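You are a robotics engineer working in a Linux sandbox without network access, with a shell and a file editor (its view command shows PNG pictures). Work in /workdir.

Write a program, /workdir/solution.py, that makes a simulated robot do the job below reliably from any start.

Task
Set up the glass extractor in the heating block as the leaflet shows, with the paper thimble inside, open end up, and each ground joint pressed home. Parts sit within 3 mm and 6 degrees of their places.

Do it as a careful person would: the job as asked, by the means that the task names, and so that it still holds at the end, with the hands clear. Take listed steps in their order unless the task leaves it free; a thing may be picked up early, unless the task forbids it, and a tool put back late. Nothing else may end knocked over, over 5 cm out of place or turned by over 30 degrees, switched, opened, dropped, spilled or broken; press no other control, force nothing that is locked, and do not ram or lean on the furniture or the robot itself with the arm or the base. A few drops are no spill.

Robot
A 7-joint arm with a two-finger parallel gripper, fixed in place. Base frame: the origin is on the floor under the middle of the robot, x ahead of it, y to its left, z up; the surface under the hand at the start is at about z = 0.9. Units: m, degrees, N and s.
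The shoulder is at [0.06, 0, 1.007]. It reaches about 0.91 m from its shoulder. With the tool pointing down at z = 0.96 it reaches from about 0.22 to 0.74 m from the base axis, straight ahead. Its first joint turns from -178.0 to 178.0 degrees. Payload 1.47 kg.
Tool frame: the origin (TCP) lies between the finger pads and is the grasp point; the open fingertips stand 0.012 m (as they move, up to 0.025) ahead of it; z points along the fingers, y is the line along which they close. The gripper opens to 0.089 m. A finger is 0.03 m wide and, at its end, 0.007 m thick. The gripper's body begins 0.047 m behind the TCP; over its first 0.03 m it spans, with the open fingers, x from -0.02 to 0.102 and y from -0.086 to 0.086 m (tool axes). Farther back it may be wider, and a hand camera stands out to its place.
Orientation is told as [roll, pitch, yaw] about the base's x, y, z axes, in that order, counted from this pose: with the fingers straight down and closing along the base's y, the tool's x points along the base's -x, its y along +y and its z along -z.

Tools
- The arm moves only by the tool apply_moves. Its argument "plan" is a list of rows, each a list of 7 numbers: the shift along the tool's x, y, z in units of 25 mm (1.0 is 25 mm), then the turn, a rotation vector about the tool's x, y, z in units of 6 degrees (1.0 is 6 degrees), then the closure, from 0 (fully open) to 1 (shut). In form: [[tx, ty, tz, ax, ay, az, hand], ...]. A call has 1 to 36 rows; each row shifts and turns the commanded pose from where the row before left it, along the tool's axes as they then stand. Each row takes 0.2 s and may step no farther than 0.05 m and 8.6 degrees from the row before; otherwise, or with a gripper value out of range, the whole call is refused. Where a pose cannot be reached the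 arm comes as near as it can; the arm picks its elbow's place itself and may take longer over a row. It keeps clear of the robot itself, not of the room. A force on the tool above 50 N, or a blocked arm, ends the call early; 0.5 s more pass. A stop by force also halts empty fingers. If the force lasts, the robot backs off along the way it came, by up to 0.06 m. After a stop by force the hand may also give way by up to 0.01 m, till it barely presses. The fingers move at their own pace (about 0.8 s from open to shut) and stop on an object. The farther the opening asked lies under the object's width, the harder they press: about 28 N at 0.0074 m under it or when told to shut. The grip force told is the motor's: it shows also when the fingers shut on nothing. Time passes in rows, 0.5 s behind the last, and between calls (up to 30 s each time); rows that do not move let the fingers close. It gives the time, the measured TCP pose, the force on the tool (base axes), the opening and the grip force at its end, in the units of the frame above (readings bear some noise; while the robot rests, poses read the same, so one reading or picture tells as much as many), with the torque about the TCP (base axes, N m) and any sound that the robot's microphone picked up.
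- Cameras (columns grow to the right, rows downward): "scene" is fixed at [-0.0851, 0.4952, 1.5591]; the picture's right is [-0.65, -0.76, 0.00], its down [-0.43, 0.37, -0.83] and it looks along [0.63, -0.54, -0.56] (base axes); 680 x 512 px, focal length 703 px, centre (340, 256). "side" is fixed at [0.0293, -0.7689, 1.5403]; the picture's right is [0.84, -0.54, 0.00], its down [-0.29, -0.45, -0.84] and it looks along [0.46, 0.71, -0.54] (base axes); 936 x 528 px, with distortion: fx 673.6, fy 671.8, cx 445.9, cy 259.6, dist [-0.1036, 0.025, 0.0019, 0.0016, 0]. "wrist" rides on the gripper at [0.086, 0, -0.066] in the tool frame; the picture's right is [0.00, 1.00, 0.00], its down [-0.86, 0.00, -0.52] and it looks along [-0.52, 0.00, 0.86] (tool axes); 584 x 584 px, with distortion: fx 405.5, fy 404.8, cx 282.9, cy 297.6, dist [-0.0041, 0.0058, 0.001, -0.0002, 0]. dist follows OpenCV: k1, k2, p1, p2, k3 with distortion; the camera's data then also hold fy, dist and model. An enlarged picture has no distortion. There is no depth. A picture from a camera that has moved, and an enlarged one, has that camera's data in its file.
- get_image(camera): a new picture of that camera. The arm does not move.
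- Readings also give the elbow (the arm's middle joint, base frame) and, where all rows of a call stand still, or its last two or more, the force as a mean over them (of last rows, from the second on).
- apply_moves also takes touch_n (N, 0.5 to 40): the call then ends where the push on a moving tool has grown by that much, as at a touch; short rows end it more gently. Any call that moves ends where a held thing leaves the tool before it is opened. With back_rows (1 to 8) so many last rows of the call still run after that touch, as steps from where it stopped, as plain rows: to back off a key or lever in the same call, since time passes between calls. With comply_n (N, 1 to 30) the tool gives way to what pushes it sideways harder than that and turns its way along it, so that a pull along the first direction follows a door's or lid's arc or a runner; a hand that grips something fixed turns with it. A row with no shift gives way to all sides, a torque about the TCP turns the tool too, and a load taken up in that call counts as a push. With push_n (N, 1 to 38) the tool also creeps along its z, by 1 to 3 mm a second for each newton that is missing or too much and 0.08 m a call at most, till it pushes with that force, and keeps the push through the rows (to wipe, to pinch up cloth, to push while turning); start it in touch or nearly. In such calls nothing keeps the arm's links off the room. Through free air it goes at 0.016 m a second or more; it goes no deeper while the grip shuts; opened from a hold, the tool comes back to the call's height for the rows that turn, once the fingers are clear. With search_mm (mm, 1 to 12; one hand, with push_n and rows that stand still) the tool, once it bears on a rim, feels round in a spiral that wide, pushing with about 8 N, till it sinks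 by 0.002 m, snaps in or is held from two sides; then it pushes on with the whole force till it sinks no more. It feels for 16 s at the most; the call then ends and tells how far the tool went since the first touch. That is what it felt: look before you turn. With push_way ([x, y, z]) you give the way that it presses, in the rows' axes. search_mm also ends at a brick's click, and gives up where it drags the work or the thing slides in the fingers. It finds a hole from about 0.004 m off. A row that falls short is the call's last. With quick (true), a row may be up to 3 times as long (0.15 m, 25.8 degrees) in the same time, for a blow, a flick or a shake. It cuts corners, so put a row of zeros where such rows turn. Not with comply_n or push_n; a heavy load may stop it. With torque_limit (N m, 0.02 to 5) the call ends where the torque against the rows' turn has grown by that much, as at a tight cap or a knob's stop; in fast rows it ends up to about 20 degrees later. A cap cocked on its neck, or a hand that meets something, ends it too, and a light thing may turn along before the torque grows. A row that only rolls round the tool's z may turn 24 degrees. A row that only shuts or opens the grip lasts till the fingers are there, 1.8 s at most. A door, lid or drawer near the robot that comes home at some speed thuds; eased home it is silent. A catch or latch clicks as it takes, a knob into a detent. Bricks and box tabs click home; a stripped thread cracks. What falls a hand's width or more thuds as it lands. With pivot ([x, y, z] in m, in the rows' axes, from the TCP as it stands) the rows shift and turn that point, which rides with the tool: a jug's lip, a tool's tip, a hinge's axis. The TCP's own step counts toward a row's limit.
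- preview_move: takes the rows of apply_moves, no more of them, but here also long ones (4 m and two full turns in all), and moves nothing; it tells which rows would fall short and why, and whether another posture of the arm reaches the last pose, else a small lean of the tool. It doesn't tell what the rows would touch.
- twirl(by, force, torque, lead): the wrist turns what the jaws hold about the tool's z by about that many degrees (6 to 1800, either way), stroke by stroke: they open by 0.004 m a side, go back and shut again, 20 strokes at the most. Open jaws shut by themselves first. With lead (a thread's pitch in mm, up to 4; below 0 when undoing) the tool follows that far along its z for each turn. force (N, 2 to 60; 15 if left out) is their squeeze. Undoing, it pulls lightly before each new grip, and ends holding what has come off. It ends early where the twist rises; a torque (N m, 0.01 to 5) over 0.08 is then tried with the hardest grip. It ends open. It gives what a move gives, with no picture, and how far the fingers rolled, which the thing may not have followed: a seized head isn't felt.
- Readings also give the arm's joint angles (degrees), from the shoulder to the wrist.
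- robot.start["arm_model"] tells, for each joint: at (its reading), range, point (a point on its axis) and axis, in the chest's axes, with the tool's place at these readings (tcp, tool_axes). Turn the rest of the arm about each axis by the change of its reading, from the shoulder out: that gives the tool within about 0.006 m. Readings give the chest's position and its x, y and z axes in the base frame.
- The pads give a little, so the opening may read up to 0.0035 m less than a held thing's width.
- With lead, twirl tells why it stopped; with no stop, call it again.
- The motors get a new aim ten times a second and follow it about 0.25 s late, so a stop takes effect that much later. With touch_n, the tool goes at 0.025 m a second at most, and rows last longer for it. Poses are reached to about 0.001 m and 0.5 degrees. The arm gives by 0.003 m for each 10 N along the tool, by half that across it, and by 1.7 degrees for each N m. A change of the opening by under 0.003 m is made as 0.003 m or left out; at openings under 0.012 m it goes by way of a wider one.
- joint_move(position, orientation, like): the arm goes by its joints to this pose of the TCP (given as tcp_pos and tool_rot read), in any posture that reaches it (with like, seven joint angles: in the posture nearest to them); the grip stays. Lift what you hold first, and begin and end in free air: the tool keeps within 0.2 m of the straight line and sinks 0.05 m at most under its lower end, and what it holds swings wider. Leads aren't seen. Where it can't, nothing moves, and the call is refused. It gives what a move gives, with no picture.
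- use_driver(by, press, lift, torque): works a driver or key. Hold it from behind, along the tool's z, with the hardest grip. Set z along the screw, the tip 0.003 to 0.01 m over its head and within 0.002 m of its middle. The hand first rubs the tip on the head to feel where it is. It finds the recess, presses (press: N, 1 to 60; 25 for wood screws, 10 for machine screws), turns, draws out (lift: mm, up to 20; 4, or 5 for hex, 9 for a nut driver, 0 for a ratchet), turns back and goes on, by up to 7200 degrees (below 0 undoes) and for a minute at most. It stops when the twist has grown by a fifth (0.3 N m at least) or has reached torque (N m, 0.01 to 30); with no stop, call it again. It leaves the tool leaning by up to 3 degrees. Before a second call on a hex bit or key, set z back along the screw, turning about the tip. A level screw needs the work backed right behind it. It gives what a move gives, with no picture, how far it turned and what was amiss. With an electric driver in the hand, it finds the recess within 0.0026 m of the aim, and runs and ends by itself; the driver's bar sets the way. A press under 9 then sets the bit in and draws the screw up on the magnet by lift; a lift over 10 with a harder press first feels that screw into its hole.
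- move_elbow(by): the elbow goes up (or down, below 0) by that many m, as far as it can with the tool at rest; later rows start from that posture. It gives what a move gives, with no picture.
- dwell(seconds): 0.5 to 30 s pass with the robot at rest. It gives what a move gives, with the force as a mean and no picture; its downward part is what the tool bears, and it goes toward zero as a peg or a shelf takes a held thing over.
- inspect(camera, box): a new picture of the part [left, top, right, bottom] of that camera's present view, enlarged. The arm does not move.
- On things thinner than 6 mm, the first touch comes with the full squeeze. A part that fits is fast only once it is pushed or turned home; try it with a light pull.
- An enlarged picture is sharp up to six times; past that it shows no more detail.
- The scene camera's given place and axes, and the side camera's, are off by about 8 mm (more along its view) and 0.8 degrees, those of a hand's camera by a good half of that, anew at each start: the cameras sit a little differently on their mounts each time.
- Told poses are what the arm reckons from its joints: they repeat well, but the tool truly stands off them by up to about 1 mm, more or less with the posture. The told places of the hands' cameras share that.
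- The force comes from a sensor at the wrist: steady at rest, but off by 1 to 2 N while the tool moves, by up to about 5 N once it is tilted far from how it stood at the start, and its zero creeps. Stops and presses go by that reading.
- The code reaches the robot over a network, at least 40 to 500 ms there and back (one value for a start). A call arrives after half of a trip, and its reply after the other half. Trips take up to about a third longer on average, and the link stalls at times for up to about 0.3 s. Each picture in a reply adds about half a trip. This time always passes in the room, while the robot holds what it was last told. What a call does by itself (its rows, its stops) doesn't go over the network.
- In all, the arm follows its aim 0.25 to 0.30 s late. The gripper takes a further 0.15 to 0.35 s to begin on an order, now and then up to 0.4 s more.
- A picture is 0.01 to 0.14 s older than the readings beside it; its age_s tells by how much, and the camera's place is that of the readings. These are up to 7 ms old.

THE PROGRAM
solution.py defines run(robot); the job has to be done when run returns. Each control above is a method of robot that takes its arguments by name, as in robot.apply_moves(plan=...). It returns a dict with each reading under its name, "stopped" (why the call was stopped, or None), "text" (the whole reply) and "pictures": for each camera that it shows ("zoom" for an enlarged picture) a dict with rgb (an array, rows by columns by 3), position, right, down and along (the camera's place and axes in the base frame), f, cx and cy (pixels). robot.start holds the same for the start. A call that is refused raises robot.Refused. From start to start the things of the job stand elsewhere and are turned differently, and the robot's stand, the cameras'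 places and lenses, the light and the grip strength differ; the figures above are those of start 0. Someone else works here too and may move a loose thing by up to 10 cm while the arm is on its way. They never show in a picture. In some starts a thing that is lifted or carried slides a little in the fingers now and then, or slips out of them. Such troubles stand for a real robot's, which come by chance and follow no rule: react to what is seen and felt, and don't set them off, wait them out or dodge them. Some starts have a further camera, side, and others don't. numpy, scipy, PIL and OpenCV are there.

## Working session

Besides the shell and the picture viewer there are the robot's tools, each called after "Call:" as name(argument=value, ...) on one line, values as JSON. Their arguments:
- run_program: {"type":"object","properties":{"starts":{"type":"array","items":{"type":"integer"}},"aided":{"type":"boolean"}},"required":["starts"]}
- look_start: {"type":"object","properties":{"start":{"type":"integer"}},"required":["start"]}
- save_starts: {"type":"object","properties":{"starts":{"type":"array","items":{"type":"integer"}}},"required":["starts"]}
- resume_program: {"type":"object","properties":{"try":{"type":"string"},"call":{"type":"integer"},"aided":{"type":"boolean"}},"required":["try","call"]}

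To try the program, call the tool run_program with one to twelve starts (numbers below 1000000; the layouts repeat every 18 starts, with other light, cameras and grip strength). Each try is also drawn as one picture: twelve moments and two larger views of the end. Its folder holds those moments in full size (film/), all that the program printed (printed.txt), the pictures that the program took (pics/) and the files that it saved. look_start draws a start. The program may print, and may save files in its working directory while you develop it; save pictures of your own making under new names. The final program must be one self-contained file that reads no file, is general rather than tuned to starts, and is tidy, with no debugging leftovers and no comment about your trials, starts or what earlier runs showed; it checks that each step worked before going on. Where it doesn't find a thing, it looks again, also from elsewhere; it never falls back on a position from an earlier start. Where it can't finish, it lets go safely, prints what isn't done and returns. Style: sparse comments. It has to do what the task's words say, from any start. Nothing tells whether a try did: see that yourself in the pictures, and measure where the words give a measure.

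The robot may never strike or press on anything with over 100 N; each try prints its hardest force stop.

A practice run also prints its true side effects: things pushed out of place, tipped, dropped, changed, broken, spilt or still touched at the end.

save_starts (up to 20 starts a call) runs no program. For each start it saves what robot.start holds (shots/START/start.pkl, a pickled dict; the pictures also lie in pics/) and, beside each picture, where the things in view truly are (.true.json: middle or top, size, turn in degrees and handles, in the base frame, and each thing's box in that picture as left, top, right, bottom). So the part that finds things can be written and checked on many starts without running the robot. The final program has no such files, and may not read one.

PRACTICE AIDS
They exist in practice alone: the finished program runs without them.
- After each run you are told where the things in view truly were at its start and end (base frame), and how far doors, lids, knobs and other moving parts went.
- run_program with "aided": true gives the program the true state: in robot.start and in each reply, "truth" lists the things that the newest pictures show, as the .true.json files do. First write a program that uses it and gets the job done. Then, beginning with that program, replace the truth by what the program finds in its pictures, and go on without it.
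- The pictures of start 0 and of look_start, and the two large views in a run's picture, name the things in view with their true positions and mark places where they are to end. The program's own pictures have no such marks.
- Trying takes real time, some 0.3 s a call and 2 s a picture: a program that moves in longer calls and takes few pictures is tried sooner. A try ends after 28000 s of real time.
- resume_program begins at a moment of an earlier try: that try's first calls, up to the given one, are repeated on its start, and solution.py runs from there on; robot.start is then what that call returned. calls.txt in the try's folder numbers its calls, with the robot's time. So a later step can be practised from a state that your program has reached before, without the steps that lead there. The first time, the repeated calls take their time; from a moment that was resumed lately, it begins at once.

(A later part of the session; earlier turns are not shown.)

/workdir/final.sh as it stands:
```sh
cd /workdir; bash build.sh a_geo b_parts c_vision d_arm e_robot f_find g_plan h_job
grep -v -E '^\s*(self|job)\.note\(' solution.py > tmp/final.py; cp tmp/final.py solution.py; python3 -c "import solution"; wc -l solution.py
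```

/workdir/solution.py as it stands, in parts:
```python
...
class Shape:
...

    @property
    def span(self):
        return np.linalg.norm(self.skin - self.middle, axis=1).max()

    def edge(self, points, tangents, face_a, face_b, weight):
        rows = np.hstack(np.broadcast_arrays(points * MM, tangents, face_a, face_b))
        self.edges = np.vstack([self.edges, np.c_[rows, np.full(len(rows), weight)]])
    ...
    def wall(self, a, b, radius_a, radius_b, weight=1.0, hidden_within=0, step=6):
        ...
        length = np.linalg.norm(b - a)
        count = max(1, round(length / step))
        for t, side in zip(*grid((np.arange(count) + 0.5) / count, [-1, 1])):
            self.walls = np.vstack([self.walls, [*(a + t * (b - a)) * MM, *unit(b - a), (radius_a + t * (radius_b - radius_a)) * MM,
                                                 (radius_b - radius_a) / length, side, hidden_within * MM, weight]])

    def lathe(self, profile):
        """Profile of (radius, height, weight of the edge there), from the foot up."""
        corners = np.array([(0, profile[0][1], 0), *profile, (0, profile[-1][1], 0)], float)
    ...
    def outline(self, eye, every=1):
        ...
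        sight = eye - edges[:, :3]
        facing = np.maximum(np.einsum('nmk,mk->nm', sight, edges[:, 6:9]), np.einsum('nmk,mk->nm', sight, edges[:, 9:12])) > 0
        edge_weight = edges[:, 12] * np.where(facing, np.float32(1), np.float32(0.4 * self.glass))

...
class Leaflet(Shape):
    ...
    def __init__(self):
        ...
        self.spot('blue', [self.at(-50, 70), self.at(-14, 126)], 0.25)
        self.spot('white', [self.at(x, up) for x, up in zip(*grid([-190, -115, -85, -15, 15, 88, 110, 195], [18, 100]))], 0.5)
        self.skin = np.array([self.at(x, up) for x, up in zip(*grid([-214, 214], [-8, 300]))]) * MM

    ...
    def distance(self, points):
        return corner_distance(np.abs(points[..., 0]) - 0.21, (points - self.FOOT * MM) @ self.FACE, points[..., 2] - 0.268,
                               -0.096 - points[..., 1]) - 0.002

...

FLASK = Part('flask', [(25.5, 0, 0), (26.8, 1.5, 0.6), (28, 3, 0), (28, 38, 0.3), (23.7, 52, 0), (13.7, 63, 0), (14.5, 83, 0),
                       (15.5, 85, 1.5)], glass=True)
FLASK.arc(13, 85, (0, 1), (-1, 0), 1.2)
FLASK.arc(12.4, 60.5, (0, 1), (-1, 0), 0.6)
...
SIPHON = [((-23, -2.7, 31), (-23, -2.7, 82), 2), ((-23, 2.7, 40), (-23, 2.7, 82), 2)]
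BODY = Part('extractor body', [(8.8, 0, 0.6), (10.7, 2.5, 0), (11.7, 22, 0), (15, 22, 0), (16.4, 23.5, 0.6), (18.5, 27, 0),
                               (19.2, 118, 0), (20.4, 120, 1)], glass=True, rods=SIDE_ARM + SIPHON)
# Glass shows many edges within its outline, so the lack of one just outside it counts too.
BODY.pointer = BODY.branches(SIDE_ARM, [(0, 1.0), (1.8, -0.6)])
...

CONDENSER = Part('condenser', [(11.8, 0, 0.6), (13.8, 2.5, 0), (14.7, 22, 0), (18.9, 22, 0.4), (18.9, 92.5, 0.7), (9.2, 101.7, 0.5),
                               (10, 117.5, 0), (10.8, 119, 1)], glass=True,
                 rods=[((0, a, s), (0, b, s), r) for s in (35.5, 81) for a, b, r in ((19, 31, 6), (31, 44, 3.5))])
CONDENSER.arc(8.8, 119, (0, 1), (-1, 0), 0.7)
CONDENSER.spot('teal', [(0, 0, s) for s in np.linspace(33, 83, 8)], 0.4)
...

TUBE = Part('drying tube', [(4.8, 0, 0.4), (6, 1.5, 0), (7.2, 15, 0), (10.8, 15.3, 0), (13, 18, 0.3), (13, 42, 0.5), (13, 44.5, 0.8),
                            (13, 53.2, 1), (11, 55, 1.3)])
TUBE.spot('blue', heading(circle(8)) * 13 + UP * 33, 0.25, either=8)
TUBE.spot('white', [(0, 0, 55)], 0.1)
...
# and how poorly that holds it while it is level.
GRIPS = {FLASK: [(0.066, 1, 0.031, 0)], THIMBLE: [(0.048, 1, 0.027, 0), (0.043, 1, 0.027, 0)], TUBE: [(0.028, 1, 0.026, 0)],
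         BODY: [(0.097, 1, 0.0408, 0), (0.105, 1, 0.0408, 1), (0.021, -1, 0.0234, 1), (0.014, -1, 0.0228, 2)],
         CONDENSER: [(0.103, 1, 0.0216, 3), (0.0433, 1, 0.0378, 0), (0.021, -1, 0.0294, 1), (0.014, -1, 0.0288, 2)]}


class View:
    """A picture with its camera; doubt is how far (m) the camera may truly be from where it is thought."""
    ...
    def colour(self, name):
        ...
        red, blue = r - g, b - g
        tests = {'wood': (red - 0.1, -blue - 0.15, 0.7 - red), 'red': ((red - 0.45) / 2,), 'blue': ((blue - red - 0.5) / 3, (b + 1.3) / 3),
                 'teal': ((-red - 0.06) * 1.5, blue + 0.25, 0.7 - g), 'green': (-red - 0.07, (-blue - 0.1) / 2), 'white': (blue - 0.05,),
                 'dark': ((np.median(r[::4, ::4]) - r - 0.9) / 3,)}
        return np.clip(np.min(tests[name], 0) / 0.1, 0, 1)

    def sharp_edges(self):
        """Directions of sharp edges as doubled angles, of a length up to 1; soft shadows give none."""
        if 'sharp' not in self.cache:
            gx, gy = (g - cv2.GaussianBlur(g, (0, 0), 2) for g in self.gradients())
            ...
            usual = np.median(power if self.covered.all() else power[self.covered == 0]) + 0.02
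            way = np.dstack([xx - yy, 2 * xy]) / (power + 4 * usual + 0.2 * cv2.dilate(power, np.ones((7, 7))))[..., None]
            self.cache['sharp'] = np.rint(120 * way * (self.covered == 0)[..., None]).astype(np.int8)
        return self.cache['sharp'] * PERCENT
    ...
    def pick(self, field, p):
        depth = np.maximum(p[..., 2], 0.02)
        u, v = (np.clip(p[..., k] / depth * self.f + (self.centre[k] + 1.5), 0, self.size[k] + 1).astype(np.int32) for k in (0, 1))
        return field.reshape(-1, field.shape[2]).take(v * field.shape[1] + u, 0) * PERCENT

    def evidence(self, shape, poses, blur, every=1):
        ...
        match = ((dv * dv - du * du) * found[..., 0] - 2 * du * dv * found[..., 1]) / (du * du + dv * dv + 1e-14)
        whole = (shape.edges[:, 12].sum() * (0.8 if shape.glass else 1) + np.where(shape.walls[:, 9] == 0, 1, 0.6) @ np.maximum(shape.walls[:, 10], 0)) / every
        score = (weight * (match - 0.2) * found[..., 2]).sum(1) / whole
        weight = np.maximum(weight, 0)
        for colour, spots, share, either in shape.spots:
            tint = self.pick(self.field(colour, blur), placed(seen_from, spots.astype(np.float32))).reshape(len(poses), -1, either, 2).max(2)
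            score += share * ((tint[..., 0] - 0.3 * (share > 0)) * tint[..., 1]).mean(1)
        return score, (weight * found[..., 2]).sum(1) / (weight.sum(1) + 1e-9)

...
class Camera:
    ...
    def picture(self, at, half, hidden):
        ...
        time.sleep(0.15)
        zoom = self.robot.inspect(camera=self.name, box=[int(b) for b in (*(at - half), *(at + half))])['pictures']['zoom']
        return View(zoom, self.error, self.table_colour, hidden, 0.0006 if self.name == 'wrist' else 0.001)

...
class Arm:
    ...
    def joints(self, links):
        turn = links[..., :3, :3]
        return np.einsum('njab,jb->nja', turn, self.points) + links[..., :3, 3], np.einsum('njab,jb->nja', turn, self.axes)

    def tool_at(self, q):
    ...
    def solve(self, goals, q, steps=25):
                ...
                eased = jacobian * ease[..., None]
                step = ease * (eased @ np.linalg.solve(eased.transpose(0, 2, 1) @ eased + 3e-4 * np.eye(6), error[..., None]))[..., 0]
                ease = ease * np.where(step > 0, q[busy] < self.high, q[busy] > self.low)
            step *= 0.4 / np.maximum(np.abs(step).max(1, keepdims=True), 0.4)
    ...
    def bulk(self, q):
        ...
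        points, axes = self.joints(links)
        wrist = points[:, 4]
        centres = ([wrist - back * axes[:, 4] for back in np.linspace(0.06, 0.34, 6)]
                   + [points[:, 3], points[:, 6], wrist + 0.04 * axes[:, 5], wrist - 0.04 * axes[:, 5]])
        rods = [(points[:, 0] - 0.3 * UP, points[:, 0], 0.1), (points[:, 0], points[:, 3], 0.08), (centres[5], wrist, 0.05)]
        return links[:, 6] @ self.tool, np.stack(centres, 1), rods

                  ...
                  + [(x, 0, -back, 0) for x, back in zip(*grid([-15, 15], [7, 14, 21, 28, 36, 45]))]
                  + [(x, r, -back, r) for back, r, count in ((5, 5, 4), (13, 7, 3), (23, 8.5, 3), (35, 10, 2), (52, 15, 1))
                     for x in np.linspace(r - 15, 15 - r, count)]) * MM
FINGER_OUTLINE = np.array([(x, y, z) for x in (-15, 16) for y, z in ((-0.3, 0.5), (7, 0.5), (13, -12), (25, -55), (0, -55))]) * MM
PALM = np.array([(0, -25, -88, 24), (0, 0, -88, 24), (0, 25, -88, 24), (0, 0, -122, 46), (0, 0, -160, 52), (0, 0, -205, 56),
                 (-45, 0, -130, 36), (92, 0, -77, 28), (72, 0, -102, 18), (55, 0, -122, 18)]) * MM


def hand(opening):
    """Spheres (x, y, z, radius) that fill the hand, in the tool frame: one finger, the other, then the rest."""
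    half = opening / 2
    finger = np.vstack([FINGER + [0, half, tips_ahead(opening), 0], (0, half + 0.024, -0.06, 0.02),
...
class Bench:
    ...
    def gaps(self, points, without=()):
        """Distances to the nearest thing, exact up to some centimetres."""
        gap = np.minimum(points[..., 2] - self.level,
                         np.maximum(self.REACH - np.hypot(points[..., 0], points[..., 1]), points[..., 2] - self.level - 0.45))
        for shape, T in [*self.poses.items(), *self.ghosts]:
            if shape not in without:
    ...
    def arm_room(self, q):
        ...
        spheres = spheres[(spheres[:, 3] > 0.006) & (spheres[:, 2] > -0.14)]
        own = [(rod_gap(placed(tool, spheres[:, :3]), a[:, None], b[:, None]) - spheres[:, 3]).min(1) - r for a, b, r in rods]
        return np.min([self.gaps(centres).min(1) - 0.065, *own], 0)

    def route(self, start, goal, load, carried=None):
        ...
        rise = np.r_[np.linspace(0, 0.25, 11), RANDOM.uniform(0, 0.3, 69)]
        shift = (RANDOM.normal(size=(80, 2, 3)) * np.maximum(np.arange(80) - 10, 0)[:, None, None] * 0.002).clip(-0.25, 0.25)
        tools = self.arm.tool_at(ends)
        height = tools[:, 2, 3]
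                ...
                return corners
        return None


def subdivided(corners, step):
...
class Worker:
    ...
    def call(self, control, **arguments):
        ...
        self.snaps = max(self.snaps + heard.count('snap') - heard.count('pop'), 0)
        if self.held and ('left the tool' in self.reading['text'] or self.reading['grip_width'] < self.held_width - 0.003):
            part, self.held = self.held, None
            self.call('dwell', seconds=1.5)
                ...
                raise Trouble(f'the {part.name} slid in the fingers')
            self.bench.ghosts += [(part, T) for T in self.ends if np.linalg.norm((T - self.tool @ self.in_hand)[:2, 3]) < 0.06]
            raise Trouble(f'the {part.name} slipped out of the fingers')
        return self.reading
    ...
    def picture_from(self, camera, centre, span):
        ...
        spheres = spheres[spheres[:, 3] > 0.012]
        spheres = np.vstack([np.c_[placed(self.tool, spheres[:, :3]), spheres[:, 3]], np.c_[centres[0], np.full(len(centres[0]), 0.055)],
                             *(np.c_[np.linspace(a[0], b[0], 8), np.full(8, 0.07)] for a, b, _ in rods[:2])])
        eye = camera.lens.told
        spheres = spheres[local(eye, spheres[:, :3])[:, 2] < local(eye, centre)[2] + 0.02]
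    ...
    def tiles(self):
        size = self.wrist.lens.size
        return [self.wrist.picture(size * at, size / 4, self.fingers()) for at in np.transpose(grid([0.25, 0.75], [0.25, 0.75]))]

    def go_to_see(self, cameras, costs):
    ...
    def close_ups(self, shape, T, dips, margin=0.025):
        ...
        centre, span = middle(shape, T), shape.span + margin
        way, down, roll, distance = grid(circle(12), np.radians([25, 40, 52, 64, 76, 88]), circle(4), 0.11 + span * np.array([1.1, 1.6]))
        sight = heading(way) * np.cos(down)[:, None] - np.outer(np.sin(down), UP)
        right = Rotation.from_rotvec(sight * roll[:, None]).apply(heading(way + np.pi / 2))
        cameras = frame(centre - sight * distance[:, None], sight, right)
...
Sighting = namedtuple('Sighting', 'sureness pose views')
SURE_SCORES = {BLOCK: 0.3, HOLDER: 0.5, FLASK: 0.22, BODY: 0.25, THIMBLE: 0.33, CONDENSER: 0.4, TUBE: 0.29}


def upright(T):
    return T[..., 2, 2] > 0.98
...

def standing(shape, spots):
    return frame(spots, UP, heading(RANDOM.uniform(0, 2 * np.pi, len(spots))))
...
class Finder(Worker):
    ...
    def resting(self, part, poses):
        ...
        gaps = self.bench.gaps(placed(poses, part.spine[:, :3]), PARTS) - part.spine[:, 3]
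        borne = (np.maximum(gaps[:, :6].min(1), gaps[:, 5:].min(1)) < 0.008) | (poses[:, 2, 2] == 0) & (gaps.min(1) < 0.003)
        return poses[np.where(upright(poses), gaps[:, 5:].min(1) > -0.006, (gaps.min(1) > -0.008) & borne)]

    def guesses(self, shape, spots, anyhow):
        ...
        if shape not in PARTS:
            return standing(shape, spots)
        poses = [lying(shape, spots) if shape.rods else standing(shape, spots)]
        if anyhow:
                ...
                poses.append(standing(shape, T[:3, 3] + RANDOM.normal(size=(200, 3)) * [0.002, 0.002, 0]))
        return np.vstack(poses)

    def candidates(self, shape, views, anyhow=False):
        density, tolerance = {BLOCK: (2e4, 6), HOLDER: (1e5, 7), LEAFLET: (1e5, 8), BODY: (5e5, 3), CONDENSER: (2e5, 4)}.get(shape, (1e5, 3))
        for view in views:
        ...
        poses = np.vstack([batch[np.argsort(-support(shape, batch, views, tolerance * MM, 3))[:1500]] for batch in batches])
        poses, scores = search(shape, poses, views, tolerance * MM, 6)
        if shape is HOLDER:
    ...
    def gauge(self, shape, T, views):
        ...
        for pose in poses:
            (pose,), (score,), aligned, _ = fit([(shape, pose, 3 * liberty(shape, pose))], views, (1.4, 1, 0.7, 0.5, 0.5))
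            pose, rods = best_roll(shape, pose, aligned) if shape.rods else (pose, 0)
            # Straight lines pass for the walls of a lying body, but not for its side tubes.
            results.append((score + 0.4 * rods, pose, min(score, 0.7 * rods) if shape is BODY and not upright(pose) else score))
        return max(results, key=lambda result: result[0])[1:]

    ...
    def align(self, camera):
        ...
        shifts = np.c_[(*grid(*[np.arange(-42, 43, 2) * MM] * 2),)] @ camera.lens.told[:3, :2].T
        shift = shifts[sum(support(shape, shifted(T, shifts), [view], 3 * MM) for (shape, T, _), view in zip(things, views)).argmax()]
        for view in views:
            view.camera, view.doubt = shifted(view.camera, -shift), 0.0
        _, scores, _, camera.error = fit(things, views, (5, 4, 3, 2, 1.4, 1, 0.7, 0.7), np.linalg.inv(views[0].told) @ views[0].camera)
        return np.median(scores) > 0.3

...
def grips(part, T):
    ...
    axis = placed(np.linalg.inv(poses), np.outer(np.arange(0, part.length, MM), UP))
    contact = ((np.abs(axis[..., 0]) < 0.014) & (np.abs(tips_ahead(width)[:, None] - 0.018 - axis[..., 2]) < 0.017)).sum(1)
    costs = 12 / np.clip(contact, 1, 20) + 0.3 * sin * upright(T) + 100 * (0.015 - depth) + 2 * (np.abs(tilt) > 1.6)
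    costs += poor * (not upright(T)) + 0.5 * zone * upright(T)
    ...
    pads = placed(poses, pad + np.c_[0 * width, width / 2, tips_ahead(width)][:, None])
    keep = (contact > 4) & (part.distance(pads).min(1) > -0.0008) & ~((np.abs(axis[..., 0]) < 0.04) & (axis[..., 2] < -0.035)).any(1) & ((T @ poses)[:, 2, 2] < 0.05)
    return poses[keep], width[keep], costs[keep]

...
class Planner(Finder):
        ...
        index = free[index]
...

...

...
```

```bash
cd /workdir; cp -r src tmp/src_before_tidy; cat > tmp/e61.py <<'EOF'
exec(open('/workdir/tmp/ed.py').read())
# ---- b_parts
between('b_parts',"            self.walls = np.vstack([self.walls, [*(a + t","\n    def lathe","""            centre, radius = a + t * (b - a), radius_a + t * (radius_b - radius_a)
            row = [*centre * MM, *unit(b - a), radius * MM, slope, side, hidden_within * MM, weight]
            self.walls = np.vstack([self.walls, row])
""")
sub('b_parts',"        count = max(1, round(length / step))\n","        count, slope = max(1, round(length / step)), (radius_b - radius_a) / length\n")
sub('b_parts',"""        facing = np.maximum(np.einsum('nmk,mk->nm', sight, edges[:, 6:9]), np.einsum('nmk,mk->nm', sight, edges[:, 9:12])) > 0
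""","""        facing = np.maximum(*(np.einsum('nmk,mk->nm', sight, face) for face in (edges[:, 6:9], edges[:, 9:12]))) > 0
""")
sub('b_parts',"""        self.spot('white', [self.at(x, up) for x, up in zip(*grid([-190, -115, -85, -15, 15, 88, 110, 195], [18, 100]))], 0.5)
""","""        blank = grid([-190, -115, -85, -15, 15, 88, 110, 195], [18, 100])
        self.spot('white', [self.at(x, up) for x, up in zip(*blank)], 0.5)
""")
sub('b_parts',"""        return corner_distance(np.abs(points[..., 0]) - 0.21, (points - self.FOOT * MM) @ self.FACE, points[..., 2] - 0.268,
                               -0.096 - points[..., 1]) - 0.002""","""        x, y, z = np.moveaxis(points, -1, 0)
        return corner_distance(np.abs(x) - 0.21, (points - self.FOOT * MM) @ self.FACE, z - 0.268, -0.096 - y) - 0.002""")
between('b_parts',"FLASK = Part(","FLASK.arc(13","""FLASK = Part('flask', [(25.5, 0, 0), (26.8, 1.5, 0.6), (28, 3, 0), (28, 38, 0.3), (23.7, 52, 0), (13.7, 63, 0),
                       (14.5, 83, 0), (15.5, 85, 1.5)], glass=True)
""")
between('b_parts',"BODY = Part(","# Glass shows","""BODY = Part('extractor body', [(8.8, 0, 0.6), (10.7, 2.5, 0), (11.7, 22, 0), (15, 22, 0), (16.4, 23.5, 0.6),
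                               (18.5, 27, 0), (19.2, 118, 0), (20.4, 120, 1)], glass=True, rods=SIDE_ARM + SIPHON)
""")
between('b_parts',"CONDENSER = Part(","CONDENSER.arc(","""NOZZLES = [((0, a, s), (0, b, s), r) for s in (35.5, 81) for a, b, r in ((19, 31, 6), (31, 44, 3.5))]
CONDENSER = Part('condenser', [(11.8, 0, 0.6), (13.8, 2.5, 0), (14.7, 22, 0), (18.9, 22, 0.4), (18.9, 92.5, 0.7),
                               (9.2, 101.7, 0.5), (10, 117.5, 0), (10.8, 119, 1)], glass=True, rods=NOZZLES)
""")
between('b_parts',"TUBE = Part(","TUBE.spot('blue'","""TUBE = Part('drying tube', [(4.8, 0, 0.4), (6, 1.5, 0), (7.2, 15, 0), (10.8, 15.3, 0), (13, 18, 0.3), (13, 42, 0.5),
                            (13, 44.5, 0.8), (13, 53.2, 1), (11, 55, 1.3)])
""")
between('b_parts',"GRIPS = {",None,"""GRIPS = {FLASK: [(0.066, 1, 0.031, 0)],
         BODY: [(0.097, 1, 0.0408, 0), (0.105, 1, 0.0408, 1), (0.021, -1, 0.0234, 1), (0.014, -1, 0.0228, 2)],
         THIMBLE: [(0.048, 1, 0.027, 0), (0.043, 1, 0.027, 0)],
         CONDENSER: [(0.103, 1, 0.0216, 3), (0.0433, 1, 0.0378, 0), (0.021, -1, 0.0294, 1), (0.014, -1, 0.0288, 2)],
         TUBE: [(0.028, 1, 0.026, 0)]}
""")
# ---- c_vision
between('c_vision',"        tests = {'wood'","        return np.clip(np.min(tests","""        tests = {'wood': (red - 0.1, -blue - 0.15, 0.7 - red),
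                 'red': ((red - 0.45) / 2,),
                 'blue': ((blue - red - 0.5) / 3, (b + 1.3) / 3),
                 'teal': ((-red - 0.06) * 1.5, blue + 0.25, 0.7 - g),
                 'green': (-red - 0.07, (-blue - 0.1) / 2),
                 'white': (blue - 0.05,),
                 'dark': ((np.median(r[::4, ::4]) - r - 0.9) / 3,)}
""")
sub('c_vision',"""            way = np.dstack([xx - yy, 2 * xy]) / (power + 4 * usual + 0.2 * cv2.dilate(power, np.ones((7, 7))))[..., None]
""","""            nearby = cv2.dilate(power, np.ones((7, 7)))
            way = np.dstack([xx - yy, 2 * xy]) / (power + 4 * usual + 0.2 * nearby)[..., None]
""")
sub('c_vision',"""        u, v = (np.clip(p[..., k] / depth * self.f + (self.centre[k] + 1.5), 0, self.size[k] + 1).astype(np.int32) for k in (0, 1))
""","""        u, v = (np.clip(p[..., k] / depth * self.f + (self.centre[k] + 1.5), 0, self.size[k] + 1).astype(np.int32)
                for k in (0, 1))
""")
between('c_vision',"        whole = (shape.edges","        weight = np.maximum(weight, 0)","""        score = (weight * (match - 0.2) * found[..., 2]).sum(1) / (shape.usual_weight / every)
""")
sub('b_parts',"""    def edge(self, points""","""    @property
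    def usual_weight(self):
        walls = np.where(self.walls[:, 9] == 0, 1, 0.6) @ np.maximum(self.walls[:, 10], 0)
        return self.edges[:, 12].sum() * (0.8 if self.glass else 1) + walls

    def edge(self, points""")
sub('c_vision',"""            tint = self.pick(self.field(colour, blur), placed(seen_from, spots.astype(np.float32))).reshape(len(poses), -1, either, 2).max(2)
""","""            tint = self.pick(self.field(colour, blur), placed(seen_from, spots.astype(np.float32)))
            tint = tint.reshape(len(poses), -1, either, 2).max(2)
""")
sub('c_vision',"""        zoom = self.robot.inspect(camera=self.name, box=[int(b) for b in (*(at - half), *(at + half))])['pictures']['zoom']
""","""        box = [int(side) for side in (*(at - half), *(at + half))]
        zoom = self.robot.inspect(camera=self.name, box=box)['pictures']['zoom']
""")
# ---- d_arm
sub('d_arm',"""        turn = links[..., :3, :3]
        return np.einsum('njab,jb->nja', turn, self.points) + links[..., :3, 3], np.einsum('njab,jb->nja', turn, self.axes)
""","""        points, axes = (np.einsum('njab,jb->nja', links[..., :3, :3], each) for each in (self.points, self.axes))
        return points + links[..., :3, 3], axes
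""")
sub('d_arm',"""                step = ease * (eased @ np.linalg.solve(eased.transpose(0, 2, 1) @ eased + 3e-4 * np.eye(6), error[..., None]))[..., 0]
""","""                damped = eased.transpose(0, 2, 1) @ eased + 3e-4 * np.eye(6)
                step = ease * (eased @ np.linalg.solve(damped, error[..., None]))[..., 0]
""")
sub('d_arm',"""        wrist = points[:, 4]
        centres = ([wrist - back * axes[:, 4] for back in np.linspace(0.06, 0.34, 6)]
                   + [points[:, 3], points[:, 6], wrist + 0.04 * axes[:, 5], wrist - 0.04 * axes[:, 5]])
        rods = [(points[:, 0] - 0.3 * UP, points[:, 0], 0.1), (points[:, 0], points[:, 3], 0.08), (centres[5], wrist, 0.05)]
""","""        shoulder, elbow, wrist = points[:, 0], points[:, 3], points[:, 4]
        centres = ([wrist - back * axes[:, 4] for back in np.linspace(0.06, 0.34, 6)]
                   + [elbow, points[:, 6], wrist + 0.04 * axes[:, 5], wrist - 0.04 * axes[:, 5]])
        rods = [(shoulder - 0.3 * UP, shoulder, 0.1), (shoulder, elbow, 0.08), (centres[5], wrist, 0.05)]
""")
between('d_arm',"                  + [(x, r, -back, r) for back","\n\ndef hand","""                  + [(x, r, -back, r)
                     for back, r, count in ((5, 5, 4), (13, 7, 3), (23, 8.5, 3), (35, 10, 2), (52, 15, 1))
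                     for x in np.linspace(r - 15, 15 - r, count)]) * MM
FINGER_OUTLINE = np.array([(x, y, z) for x in (-15, 16)
                           for y, z in ((-0.3, 0.5), (7, 0.5), (13, -12), (25, -55), (0, -55))]) * MM
PALM = np.array([(0, -25, -88, 24), (0, 0, -88, 24), (0, 25, -88, 24), (0, 0, -122, 46), (0, 0, -160, 52),
                 (0, 0, -205, 56), (-45, 0, -130, 36), (92, 0, -77, 28), (72, 0, -102, 18), (55, 0, -122, 18)]) * MM
""")
between('d_arm',"        gap = np.minimum(points[..., 2] - self.level,","        for shape, T in [*self.poses","""        height = points[..., 2] - self.level
        gap = np.minimum(height, np.maximum(self.REACH - np.hypot(points[..., 0], points[..., 1]), height - 0.45))
""")
sub('d_arm',"""        own = [(rod_gap(placed(tool, spheres[:, :3]), a[:, None], b[:, None]) - spheres[:, 3]).min(1) - r for a, b, r in rods]
""","""        own = [(rod_gap(placed(tool, spheres[:, :3]), a[:, None], b[:, None]) - spheres[:, 3]).min(1) - radius
               for a, b, radius in rods]
""")
sub('d_arm',"""        shift = (RANDOM.normal(size=(80, 2, 3)) * np.maximum(np.arange(80) - 10, 0)[:, None, None] * 0.002).clip(-0.25, 0.25)
""","""        spread = 0.002 * np.maximum(np.arange(80) - 10, 0)
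        shift = (RANDOM.normal(size=(80, 2, 3)) * spread[:, None, None]).clip(-0.25, 0.25)
""")
# ---- e_robot
sub('e_robot',"""        if self.held and ('left the tool' in self.reading['text'] or self.reading['grip_width'] < self.held_width - 0.003):
""","""        narrower = self.reading['grip_width'] < self.held_width - 0.003
        if self.held and (narrower or 'left the tool' in self.reading['text']):
""")
sub('e_robot',"""            self.bench.ghosts += [(part, T) for T in self.ends if np.linalg.norm((T - self.tool @ self.in_hand)[:2, 3]) < 0.06]
""","""            last = self.tool @ self.in_hand
            self.bench.ghosts += [(part, T) for T in self.ends if np.linalg.norm((T - last)[:2, 3]) < 0.06]
""")
sub('e_robot',"""        spheres = np.vstack([np.c_[placed(self.tool, spheres[:, :3]), spheres[:, 3]], np.c_[centres[0], np.full(len(centres[0]), 0.055)],
""","""        spheres = np.vstack([np.c_[placed(self.tool, spheres[:, :3]), spheres[:, 3]],
                             np.c_[centres[0], np.full(len(centres[0]), 0.055)],
""")
sub('e_robot',"""        return [self.wrist.picture(size * at, size / 4, self.fingers()) for at in np.transpose(grid([0.25, 0.75], [0.25, 0.75]))]
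""","""        return [self.wrist.picture(size * at, size / 4, self.fingers()) for at in product((0.25, 0.75), repeat=2)]
""")
sub('e_robot',"""        way, down, roll, distance = grid(circle(12), np.radians([25, 40, 52, 64, 76, 88]), circle(4), 0.11 + span * np.array([1.1, 1.6]))
""","""        way, down, roll, distance = grid(circle(12), np.radians([25, 40, 52, 64, 76, 88]), circle(4),
                                         0.11 + span * np.array([1.1, 1.6]))
""")
# ---- f_find
sub('f_find',"def standing(shape, spots):","def standing(spots):")
sub('f_find',"""        borne = (np.maximum(gaps[:, :6].min(1), gaps[:, 5:].min(1)) < 0.008) | (poses[:, 2, 2] == 0) & (gaps.min(1) < 0.003)
        return poses[np.where(upright(poses), gaps[:, 5:].min(1) > -0.006, (gaps.min(1) > -0.008) & borne)]
""","""        lower, upper, least = gaps[:, :6].min(1), gaps[:, 5:].min(1), gaps.min(1)
        borne = (np.maximum(lower, upper) < 0.008) | (poses[:, 2, 2] == 0) & (least < 0.003)
        return poses[np.where(upright(poses), upper > -0.006, (least > -0.008) & borne)]
""")
between('f_find',"            return standing(shape, spots)\n","        return np.vstack(poses)","""            return standing(spots)
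        poses = [lying(shape, spots) if shape.rods else standing(spots)]
        if anyhow:
            gaps = self.bench.gaps(spots + UP * 0.04, PARTS)
            near = np.repeat(spots[gaps < 0.035], 4, 0)
            leaning = lying(shape, near, RANDOM.uniform(-1.1, 1.1, len(near)))
            raised = np.abs(leaning[:, 2, 2]) * (shape.length / 2 - 0.4 * shape.radius)
            leaning[:, 2, 3] += raised - RANDOM.uniform(0, 0.01, len(near))
            on_top = lying(shape, spots[gaps < 0.01] + UP * 2 * HOLDER.HALF[2])
            poses += [leaning, on_top, standing(spots[::8]) if shape.rods else lying(shape, spots)]
        poses = [self.resting(shape, kind) for kind in poses]
        places = [self.hole(shape)] if shape in HOLES else []
        places += [self.seat(shape)] if SEATS[shape][0] in self.bench.poses else []
        for T in places:
            if np.linalg.norm((spots - T[:3, 3])[:, :2], axis=1).min() < 0.02:
                poses.append(standing(T[:3, 3] + RANDOM.normal(size=(200, 3)) * [0.002, 0.002, 0]))
""")
between('f_find',"        density, tolerance = {BLOCK","        poses, scores = search(shape, poses, views, tolerance * MM, 6)","""        density, tolerance = SEARCHES.get(shape, (1e5, 3))
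        bare = [shape, BODY] + ([BLOCK, HOLDER] if anyhow or shape is TUBE else [])
        for view in views:
            view.cover_only([placed(T, other.skin) for other, T in self.bench.poses.items() if other not in bare])
        spots = self.spots([view.camera[:3, 3] for view in views], 0.3, density)
        batches = (self.guesses(shape, batch, anyhow) for batch in np.array_split(spots, len(spots) // 20000 + 1))
        poses = np.vstack([batch[np.argsort(-support(shape, batch, views, tolerance * MM, 3))[:1500]]
                           for batch in batches])
""")
sub('f_find',"TUBE: 0.29}\n","""TUBE: 0.29}
# Guesses per square metre, and how far (mm) one may be off to be still of use.
SEARCHES = {BLOCK: (2e4, 6), HOLDER: (1e5, 7), LEAFLET: (1e5, 8), BODY: (5e5, 3), CONDENSER: (2e5, 4)}
""")
sub('f_find',"""            (pose,), (score,), aligned, _ = fit([(shape, pose, 3 * liberty(shape, pose))], views, (1.4, 1, 0.7, 0.5, 0.5))
""","""            thing = shape, pose, 3 * liberty(shape, pose)
            (pose,), (score,), aligned, _ = fit([thing], views, (1.4, 1, 0.7, 0.5, 0.5))
""")
sub('f_find',"""            results.append((score + 0.4 * rods, pose, min(score, 0.7 * rods) if shape is BODY and not upright(pose) else score))
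""","""            proof = min(score, 0.7 * rods) if shape is BODY and not upright(pose) else score
            results.append((score + 0.4 * rods, pose, proof))
""")
sub('f_find',"""        shift = shifts[sum(support(shape, shifted(T, shifts), [view], 3 * MM) for (shape, T, _), view in zip(things, views)).argmax()]
        for view in views:
            view.camera, view.doubt = shifted(view.camera, -shift), 0.0
        _, scores, _, camera.error = fit(things, views, (5, 4, 3, 2, 1.4, 1, 0.7, 0.7), np.linalg.inv(views[0].told) @ views[0].camera)
""","""        scores = sum(support(shape, shifted(T, shifts), [view], 3 * MM) for (shape, T, _), view in zip(things, views))
        for view in views:
            view.camera, view.doubt = shifted(view.camera, -shifts[scores.argmax()]), 0.0
        rough = np.linalg.inv(views[0].told) @ views[0].camera
        _, scores, _, camera.error = fit(things, views, (5, 4, 3, 2, 1.4, 1, 0.7, 0.7), rough)
""")
# ---- g_plan
sub('g_plan',"""    contact = ((np.abs(axis[..., 0]) < 0.014) & (np.abs(tips_ahead(width)[:, None] - 0.018 - axis[..., 2]) < 0.017)).sum(1)
""","""    aside, behind_tips = np.abs(axis[..., 0]), tips_ahead(width)[:, None] - axis[..., 2]
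    contact = ((aside < 0.014) & (np.abs(behind_tips - 0.018) < 0.017)).sum(1)
""")
between('g_plan',"    keep = (contact > 4)","    return poses[keep]","""    in_palm = ((aside < 0.04) & (axis[..., 2] < -0.035)).any(1)
    keep = (contact > 4) & (part.distance(pads).min(1) > -0.0008) & ~in_palm & ((T @ poses)[:, 2, 2] < 0.05)
""")
sub('g_plan',"""        _, first, same = np.unique(np.c_[tools.reshape(-1, 16), widths].round(4) + 0.0, axis=0, return_index=True, return_inverse=True)
""","""        keys = np.c_[tools.reshape(-1, 16), widths].round(4) + 0.0
        _, first, same = np.unique(keys, axis=0, return_index=True, return_inverse=True)
""")
sub('g_plan',"""            room[chosen] = np.min([self.bench.room(shifted(tools[chosen], UP * up), spheres, [part]) for up in (0, 0.02, rise)], 0)
""","""            room[chosen] = np.min([self.bench.room(shifted(tools[chosen], UP * up), spheres, [part])
                                   for up in (0, 0.02, rise)], 0)
""")
sub('g_plan',"""            cost[~found | (np.abs(high - low).max(1) > 0.6) | (np.minimum(self.bench.arm_room(low), self.bench.arm_room(high)) < 0.003)] = np.inf
""","""            cramped = np.minimum(self.bench.arm_room(low), self.bench.arm_room(high)) < 0.003
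            cost[~found | cramped | (np.abs(high - low).max(1) > 0.6)] = np.inf
""")
between('g_plan',"            hold, goal = grid(np.argsort(np.where","        return None\n\n    def free_spots","""            best = np.argsort(np.where(usable, costs + taking, np.inf))[:min(usable.sum(), 300)]
            hold, goal = grid(best, np.arange(len(goals)))
            if len(hold):
                leaving, over_goal = self.handling(goals[goal] @ holds[hold], widths[hold], play, rise, part)
                swing = np.abs(over_goal - over_part[hold]).sum(1)
                total = extra + costs[hold] + taking[hold] + goal_costs[goal] + leaving + 0.15 * swing
                options += [Move(part, holds[h], widths[h], widths[h] + 2 * play, goals[goal[k]], depth, rise,
                                 over_part[h], over_goal[k], final, total[k])
                            for k in np.argsort(total)[:10] for h in [hold[k]] if np.isfinite(total[k])]
        others = Bench(self.arm, self.bench.level, dict(self.bench.poses))
        del others.poses[part]
        for move in sorted(options, key=lambda move: move.cost):
            in_hand = np.linalg.inv(move.grip)
            load = loaded(part, in_hand, move.width)
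            if others.route(move.over_part, move.over_goal, load, in_hand[:3, 2]) is not None:
                return move
""")
sub('g_plan',"""        corners = np.array([middle(shape, T) for shape, T in self.bench.poses.items()] + [self.origin[:3, 3]] + self.vacated)
        spots = RANDOM.dirichlet(np.full(len(corners), 0.3), 1000) @ corners
""","""        corners = [middle(shape, T) for shape, T in self.bench.poses.items()] + [self.origin[:3, 3]] + self.vacated
        spots = RANDOM.dirichlet(np.full(len(corners), 0.3), 1000) @ np.array(corners)
""")
sub('g_plan',"""        costs = 100 * (0.03 - self.bench.gaps(ring, [part]).min((0, 2))) + 10 * np.abs(np.linalg.norm(spots[:, :2], axis=1) - 0.5)
""","""        room = self.bench.gaps(ring, [part]).min((0, 2))
        costs = 100 * (0.03 - room) + 10 * np.abs(np.linalg.norm(spots[:, :2], axis=1) - 0.5)
""")
between('g_plan',"        seat = self.seat(part)\n        goals = seat[None]","\n    def stands","""        \"\"\"The part's place on the stack; the thimble is let go above it, as deep in the body as the fingers allow.\"\"\"
        seat, (_, height, depth) = self.seat(part), SEATS[part]
        goals = seat[None] if part.rods else rolled(frame(seat[:3, 3], UP, self.bench.poses[part][:3, 0])[None], 24)
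        if part is THIMBLE:
            goals = np.vstack([shifted(goals, UP * (BODY.length + 0.002 - edge - height)) for edge, *_ in GRIPS[part]])
        costs = 150 * (goals[:, 2, 3] - goals[:, 2, 3].min())
        return Places(goals, costs, 0.02 if part is THIMBLE else depth, depth + 0.018)
""")
sub('g_plan',"""        goals = frame(spots[spot], UP, heading(turn + azimuth(block[:3, 0]) + azimuth(spots[spot]) - azimuth(block[:3, 3])))
""","""        alike = azimuth(block[:3, 0]) + azimuth(spots[spot]) - azimuth(block[:3, 3])
        goals = frame(spots[spot], UP, heading(alike + turn))
""")
sub('g_plan','''"""Places to lie with room round them, best with the top towards the robot; across is the part's way to keep level."""''',
 '''"""Free places to lie, best with the top towards the robot; across is the part's way that stays level."""''')
# ---- h_job
sub('h_job',"""        scores = [support(shape, guesses, views, 1.5 * MM) - 0.003 * np.linalg.norm(amounts, axis=1) for shape in (part, bare)]
""","""        unlikely = 0.003 * np.linalg.norm(amounts, axis=1)
        scores = [support(shape, guesses, views, 1.5 * MM) - unlikely for shape in (part, bare)]
""")
sub('h_job',"""        fits = [fit([(bare, pose, ways)], views, (1, 0.7, 0.5, 0.5)) for pose in (T, *best_apart(part, guesses, scores, 3, 2 * MM)[0])]
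""","""        guesses, _ = best_apart(part, guesses, scores, 3, 2 * MM)
        fits = [fit([(bare, pose, ways)], views, (1, 0.7, 0.5, 0.5)) for pose in (T, *guesses)]
""")
sub('h_job',"""                if np.isfinite(costs[k]) and self.travel(shifted(places.goals[k] @ grip, UP * places.rise), postures[k]):
""","""                above = shifted(places.goals[k] @ grip, UP * places.rise)
                if np.isfinite(costs[k]) and self.travel(above, postures[k]):
""")
EOF
python3 tmp/e61.py && bash final.sh; awk 'length>120' solution.py; grep -n "standing(" src/*.py tmp/common.py | grep -v "def "
```

```text
1580 solution.py
src/f_find.py:103:            return standing(spots)
src/f_find.py:104:        poses = [lying(shape, spots) if shape.rods else standing(spots)]
src/f_find.py:112:            poses += [leaning, on_top, standing(spots[::8]) if shape.rods else lying(shape, spots)]
src/f_find.py:118:                poses.append(standing(T[:3, 3] + RANDOM.normal(size=(200, 3)) * [0.002, 0.002, 0]))
```

```bash
cd /workdir; cat > tmp/e62.py <<'EOF'
exec(open('/workdir/tmp/ed.py').read())
sub('h_job',"        except (Trouble, robot.Refused) as trouble:","        except (Trouble, robot.Refused, LookupError, ValueError) as trouble:")
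sub('h_job',"job.note('trouble', BLOCK, np.eye(4), str(trouble))","job.note('trouble', BLOCK, np.eye(4), str(trouble) if isinstance(trouble, Trouble) else 'EXC ' + traceback.format_exc()[-400:].replace('\\n', ' '))")
EOF
python3 tmp/e62.py; bash dev.sh; python3 -c "import solution"
```

```text
(no output)
```

Call:
run_program(starts=[28,29,30,31,32,33,34,35], aided=true)

```text
start 28: the program ran to its end; ended at 846 s after 542 calls; force stops 0; side effects: none; picture: runs/026_start28/film.png
truly, at the start (base frame, m): heating block middle [0.544, 0.027, 0.923], turned -13.0 degrees; extraction flask middle [0.575, 0.197, 0.942], turned -39.0 degrees; paper thimble middle [0.473, 0.182, 0.93], turned -30.0 degrees; extractor body middle [0.383, -0.148, 0.917], turned -13.0 degrees; coil condenser middle [0.485, -0.346, 0.918], turned 69.0 degrees; drying tube middle [0.428, -0.283, 0.948], turned -99.0 degrees
truly, at the end (base frame, m): heating block middle [0.544, 0.027, 0.923], turned -13.0 degrees; extraction flask middle [0.544, 0.027, 0.956], turned -53.0 degrees; paper thimble middle [0.544, 0.027, 1.041], turned -39.0 degrees; extractor body middle [0.547, 0.026, 1.037], turned -13.0 degrees; coil condenser middle [0.547, 0.039, 1.135], turned -13.0 degrees; drying tube middle [0.544, 0.027, 1.207], turned -54.0 degrees
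The extractor is set up.

start 29: the program ran to its end; ended at 622 s after 413 calls; force stops 0; side effects: none; picture: runs/026_start29/film.png
truly, at the start (base frame, m): heating block middle [0.47, 0.011, 0.923], turned -107.0 degrees; extraction flask middle [0.597, 0.24, 0.942], turned 119.0 degrees; paper thimble middle [0.582, -0.051, 0.93], turned -88.0 degrees; extractor body middle [0.481, 0.213, 0.918], turned 118.0 degrees; coil condenser middle [0.617, 0.03, 0.915], turned -61.0 degrees; drying tube middle [0.542, -0.31, 0.948], turned -97.0 degrees; glassware holder middle [0.552, -0.23, 0.918], turned -97.0 degrees
truly, at the end (base frame, m): heating block middle [0.47, 0.011, 0.923], turned -107.0 degrees; extraction flask middle [0.47, 0.011, 0.956], turned 88.0 degrees; paper thimble middle [0.47, 0.011, 1.041], turned -91.0 degrees; extractor body middle [0.469, 0.007, 1.037], turned -106.0 degrees; coil condenser middle [0.482, 0.007, 1.135], turned -108.0 degrees; drying tube middle [0.47, 0.011, 1.207], turned -67.0 degrees
Setback: the extractor body slipped out of the fingers.
The extractor is set up.

start 30: the program ran to its end; ended at 608 s after 386 calls; force stops 0; side effects: none; picture: runs/026_start30/film.png
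truly, at the start (base frame, m): heating block middle [0.538, 0.044, 0.923], turned -129.0 degrees; extraction flask middle [0.612, 0.22, 0.942], turned -130.0 degrees; paper thimble middle [0.489, 0.353, 0.93], turned -126.0 degrees; extractor body middle [0.594, -0.3, 0.918], turned 139.0 degrees; coil condenser middle [0.46, -0.175, 0.915], turned 40.0 degrees; drying tube middle [0.514, -0.32, 0.948], turned -105.0 degrees; leaflet middle [0.806, 0.062, 1.033], turned -89.0 degrees; glassware holder middle [0.534, -0.243, 0.918], turned -105.0 degrees
truly, at the end (base frame, m): heating block middle [0.538, 0.044, 0.923], turned -129.0 degrees; extraction flask middle [0.539, 0.044, 0.956], turned -145.0 degrees; paper thimble middle [0.539, 0.044, 1.041], turned -166.0 degrees; extractor body middle [0.537, 0.041, 1.037], turned -129.0 degrees; coil condenser middle [0.549, 0.037, 1.135], turned -128.0 degrees; drying tube middle [0.539, 0.044, 1.207], turned -60.0 degrees
truly, parts that move: jet pump knob turns from 0 (shut) to 180 (open) degrees: 0 at the start, 0 to 0 on the way, 0 at the end
The extractor is set up.

start 31: the program ran to its end; ended at 610 s after 387 calls; force stops 0; side effects: none; picture: runs/026_start31/film.png
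truly, at the start (base frame, m): heating block middle [0.472, 0.169, 0.923], turned 10.0 degrees; extraction flask middle [0.574, 0.31, 0.942], turned 86.0 degrees; paper thimble middle [0.491, 0.298, 0.93], turned 27.0 degrees; extractor body middle [0.572, -0.28, 0.918], turned 61.0 degrees; coil condenser middle [0.541, 0.015, 0.915], turned -143.0 degrees; drying tube middle [0.553, -0.195, 0.948], turned -69.0 degrees
truly, at the end (base frame, m): heating block middle [0.472, 0.169, 0.923], turned 10.0 degrees; extraction flask middle [0.473, 0.169, 0.956], turned 74.0 degrees; paper thimble middle [0.472, 0.169, 1.041], turned 1.0 degrees; extractor body middle [0.476, 0.169, 1.037], turned 11.0 degrees; coil condenser middle [0.47, 0.181, 1.135], turned 11.0 degrees; drying tube middle [0.473, 0.169, 1.207], turned -24.0 degrees
truly, parts that move: jet pump knob turns from 0 (shut) to 180 (open) degrees: 0 at the start, 0 to 0 on the way, 0 at the end
The extractor is set up.

start 32: the program ran to its end; ended at 567 s after 379 calls; force stops 0; side effects: none; picture: runs/026_start32/film.png
truly, at the start (base frame, m): heating block middle [0.447, 0.195, 0.923], turned -146.0 degrees; extraction flask middle [0.634, 0.401, 0.942], turned 114.0 degrees; paper thimble middle [0.572, 0.032, 0.93], turned -74.0 degrees; extractor body middle [0.385, -0.16, 0.918], turned 4.0 degrees; coil condenser middle [0.374, -0.04, 0.92], turned 17.0 degrees; drying tube middle [0.455, -0.162, 0.948], turned -89.0 degrees; glassware holder middle [0.454, -0.082, 0.918], turned -89.0 degrees
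truly, at the end (base frame, m): heating block middle [0.447, 0.195, 0.923], turned -146.0 degrees; extraction flask middle [0.446, 0.195, 0.956], turned 47.0 degrees; paper thimble middle [0.446, 0.197, 1.041], turned -50.0 degrees; extractor body middle [0.443, 0.193, 1.037], turned -145.0 degrees; coil condenser middle [0.453, 0.185, 1.135], turned -145.0 degrees; drying tube middle [0.446, 0.195, 1.207], turned -44.0 degrees
The extractor is set up.

start 33: the program ran to its end; ended at 768 s after 477 calls; force stops 0; side effects: none; picture: runs/026_start33/film.png
truly, at the start (base frame, m): heating block middle [0.515, 0.009, 0.923], turned 72.0 degrees; extraction flask middle [0.534, 0.189, 0.942], turned 147.0 degrees; paper thimble middle [0.663, 0.21, 0.93], turned -98.0 degrees; extractor body middle [0.672, -0.136, 0.918], turned -142.0 degrees; coil condenser middle [0.699, -0.015, 0.919], turned 147.0 degrees; drying tube middle [0.603, -0.346, 0.948], turned -91.0 degrees; leaflet middle [0.829, -0.011, 1.033], turned -91.0 degrees
truly, at the end (base frame, m): heating block middle [0.515, 0.009, 0.923], turned 72.0 degrees; extraction flask middle [0.516, 0.01, 0.956], turned 132.0 degrees; paper thimble middle [0.517, 0.01, 1.041], turned -102.0 degrees; extractor body middle [0.517, 0.013, 1.037], turned 72.0 degrees; coil condenser middle [0.504, 0.014, 1.135], turned 71.0 degrees; drying tube middle [0.516, 0.01, 1.207], turned -61.0 degrees
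Setback: the extractor body slipped out of the fingers.
Setback: the condenser slipped out of the fingers.
The extractor is set up.

start 34: the program ran to its end; ended at 485 s after 323 calls; force stops 0; side effects: none; picture: runs/026_start34/film.png
truly, at the start (base frame, m): heating block middle [0.571, 0.134, 0.923], turned 169.0 degrees; extraction flask middle [0.542, 0.268, 0.942], turned -25.0 degrees; paper thimble middle [0.412, 0.108, 0.93], turned 155.0 degrees; extractor body middle [0.438, -0.008, 0.918], turned -74.0 degrees; coil condenser middle [0.654, -0.165, 0.915], turned -13.0 degrees; drying tube middle [0.55, -0.21, 0.948], turned -90.0 degrees; glassware holder middle [0.55, -0.13, 0.918], turned -90.0 degrees
truly, at the end (base frame, m): heating block middle [0.571, 0.134, 0.923], turned 169.0 degrees; extraction flask middle [0.571, 0.134, 0.956], turned -42.0 degrees; paper thimble middle [0.571, 0.134, 1.041], turned 159.0 degrees; extractor body middle [0.567, 0.134, 1.037], turned 170.0 degrees; coil condenser middle [0.568, 0.121, 1.135], turned 170.0 degrees; drying tube middle [0.571, 0.134, 1.207], turned -45.0 degrees
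truly, parts that move: jet pump knob turns from 0 (shut) to 180 (open) degrees: 0 at the start, 0 to 0 on the way, 0 at the end
The extractor is set up.

start 35: the program ran to its end; ended at 721 s after 401 calls; force stops 0; side effects: none; picture: runs/026_start35/film.png
truly, at the start (base frame, m): heating block middle [0.646, 0.152, 0.923], turned -145.0 degrees; extraction flask middle [0.459, -0.092, 0.942], turned -151.0 degrees; paper thimble middle [0.606, 0.28, 0.93], turned 29.0 degrees; extractor body middle [0.512, 0.255, 0.918], turned 66.0 degrees; coil condenser middle [0.693, 0.027, 0.916], turned -49.0 degrees; drying tube middle [0.587, -0.208, 0.948], turned -95.0 degrees; glassware holder middle [0.595, -0.128, 0.918], turned -95.0 degrees
truly, at the end (base frame, m): heating block middle [0.646, 0.152, 0.923], turned -145.0 degrees; extraction flask middle [0.646, 0.152, 0.956], turned -121.0 degrees; paper thimble middle [0.647, 0.151, 1.041], turned 22.0 degrees; extractor body middle [0.643, 0.15, 1.037], turned -145.0 degrees; coil condenser middle [0.654, 0.142, 1.135], turned -145.0 degrees; drying tube middle [0.646, 0.152, 1.207], turned -65.0 degrees
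The extractor is set up.
```

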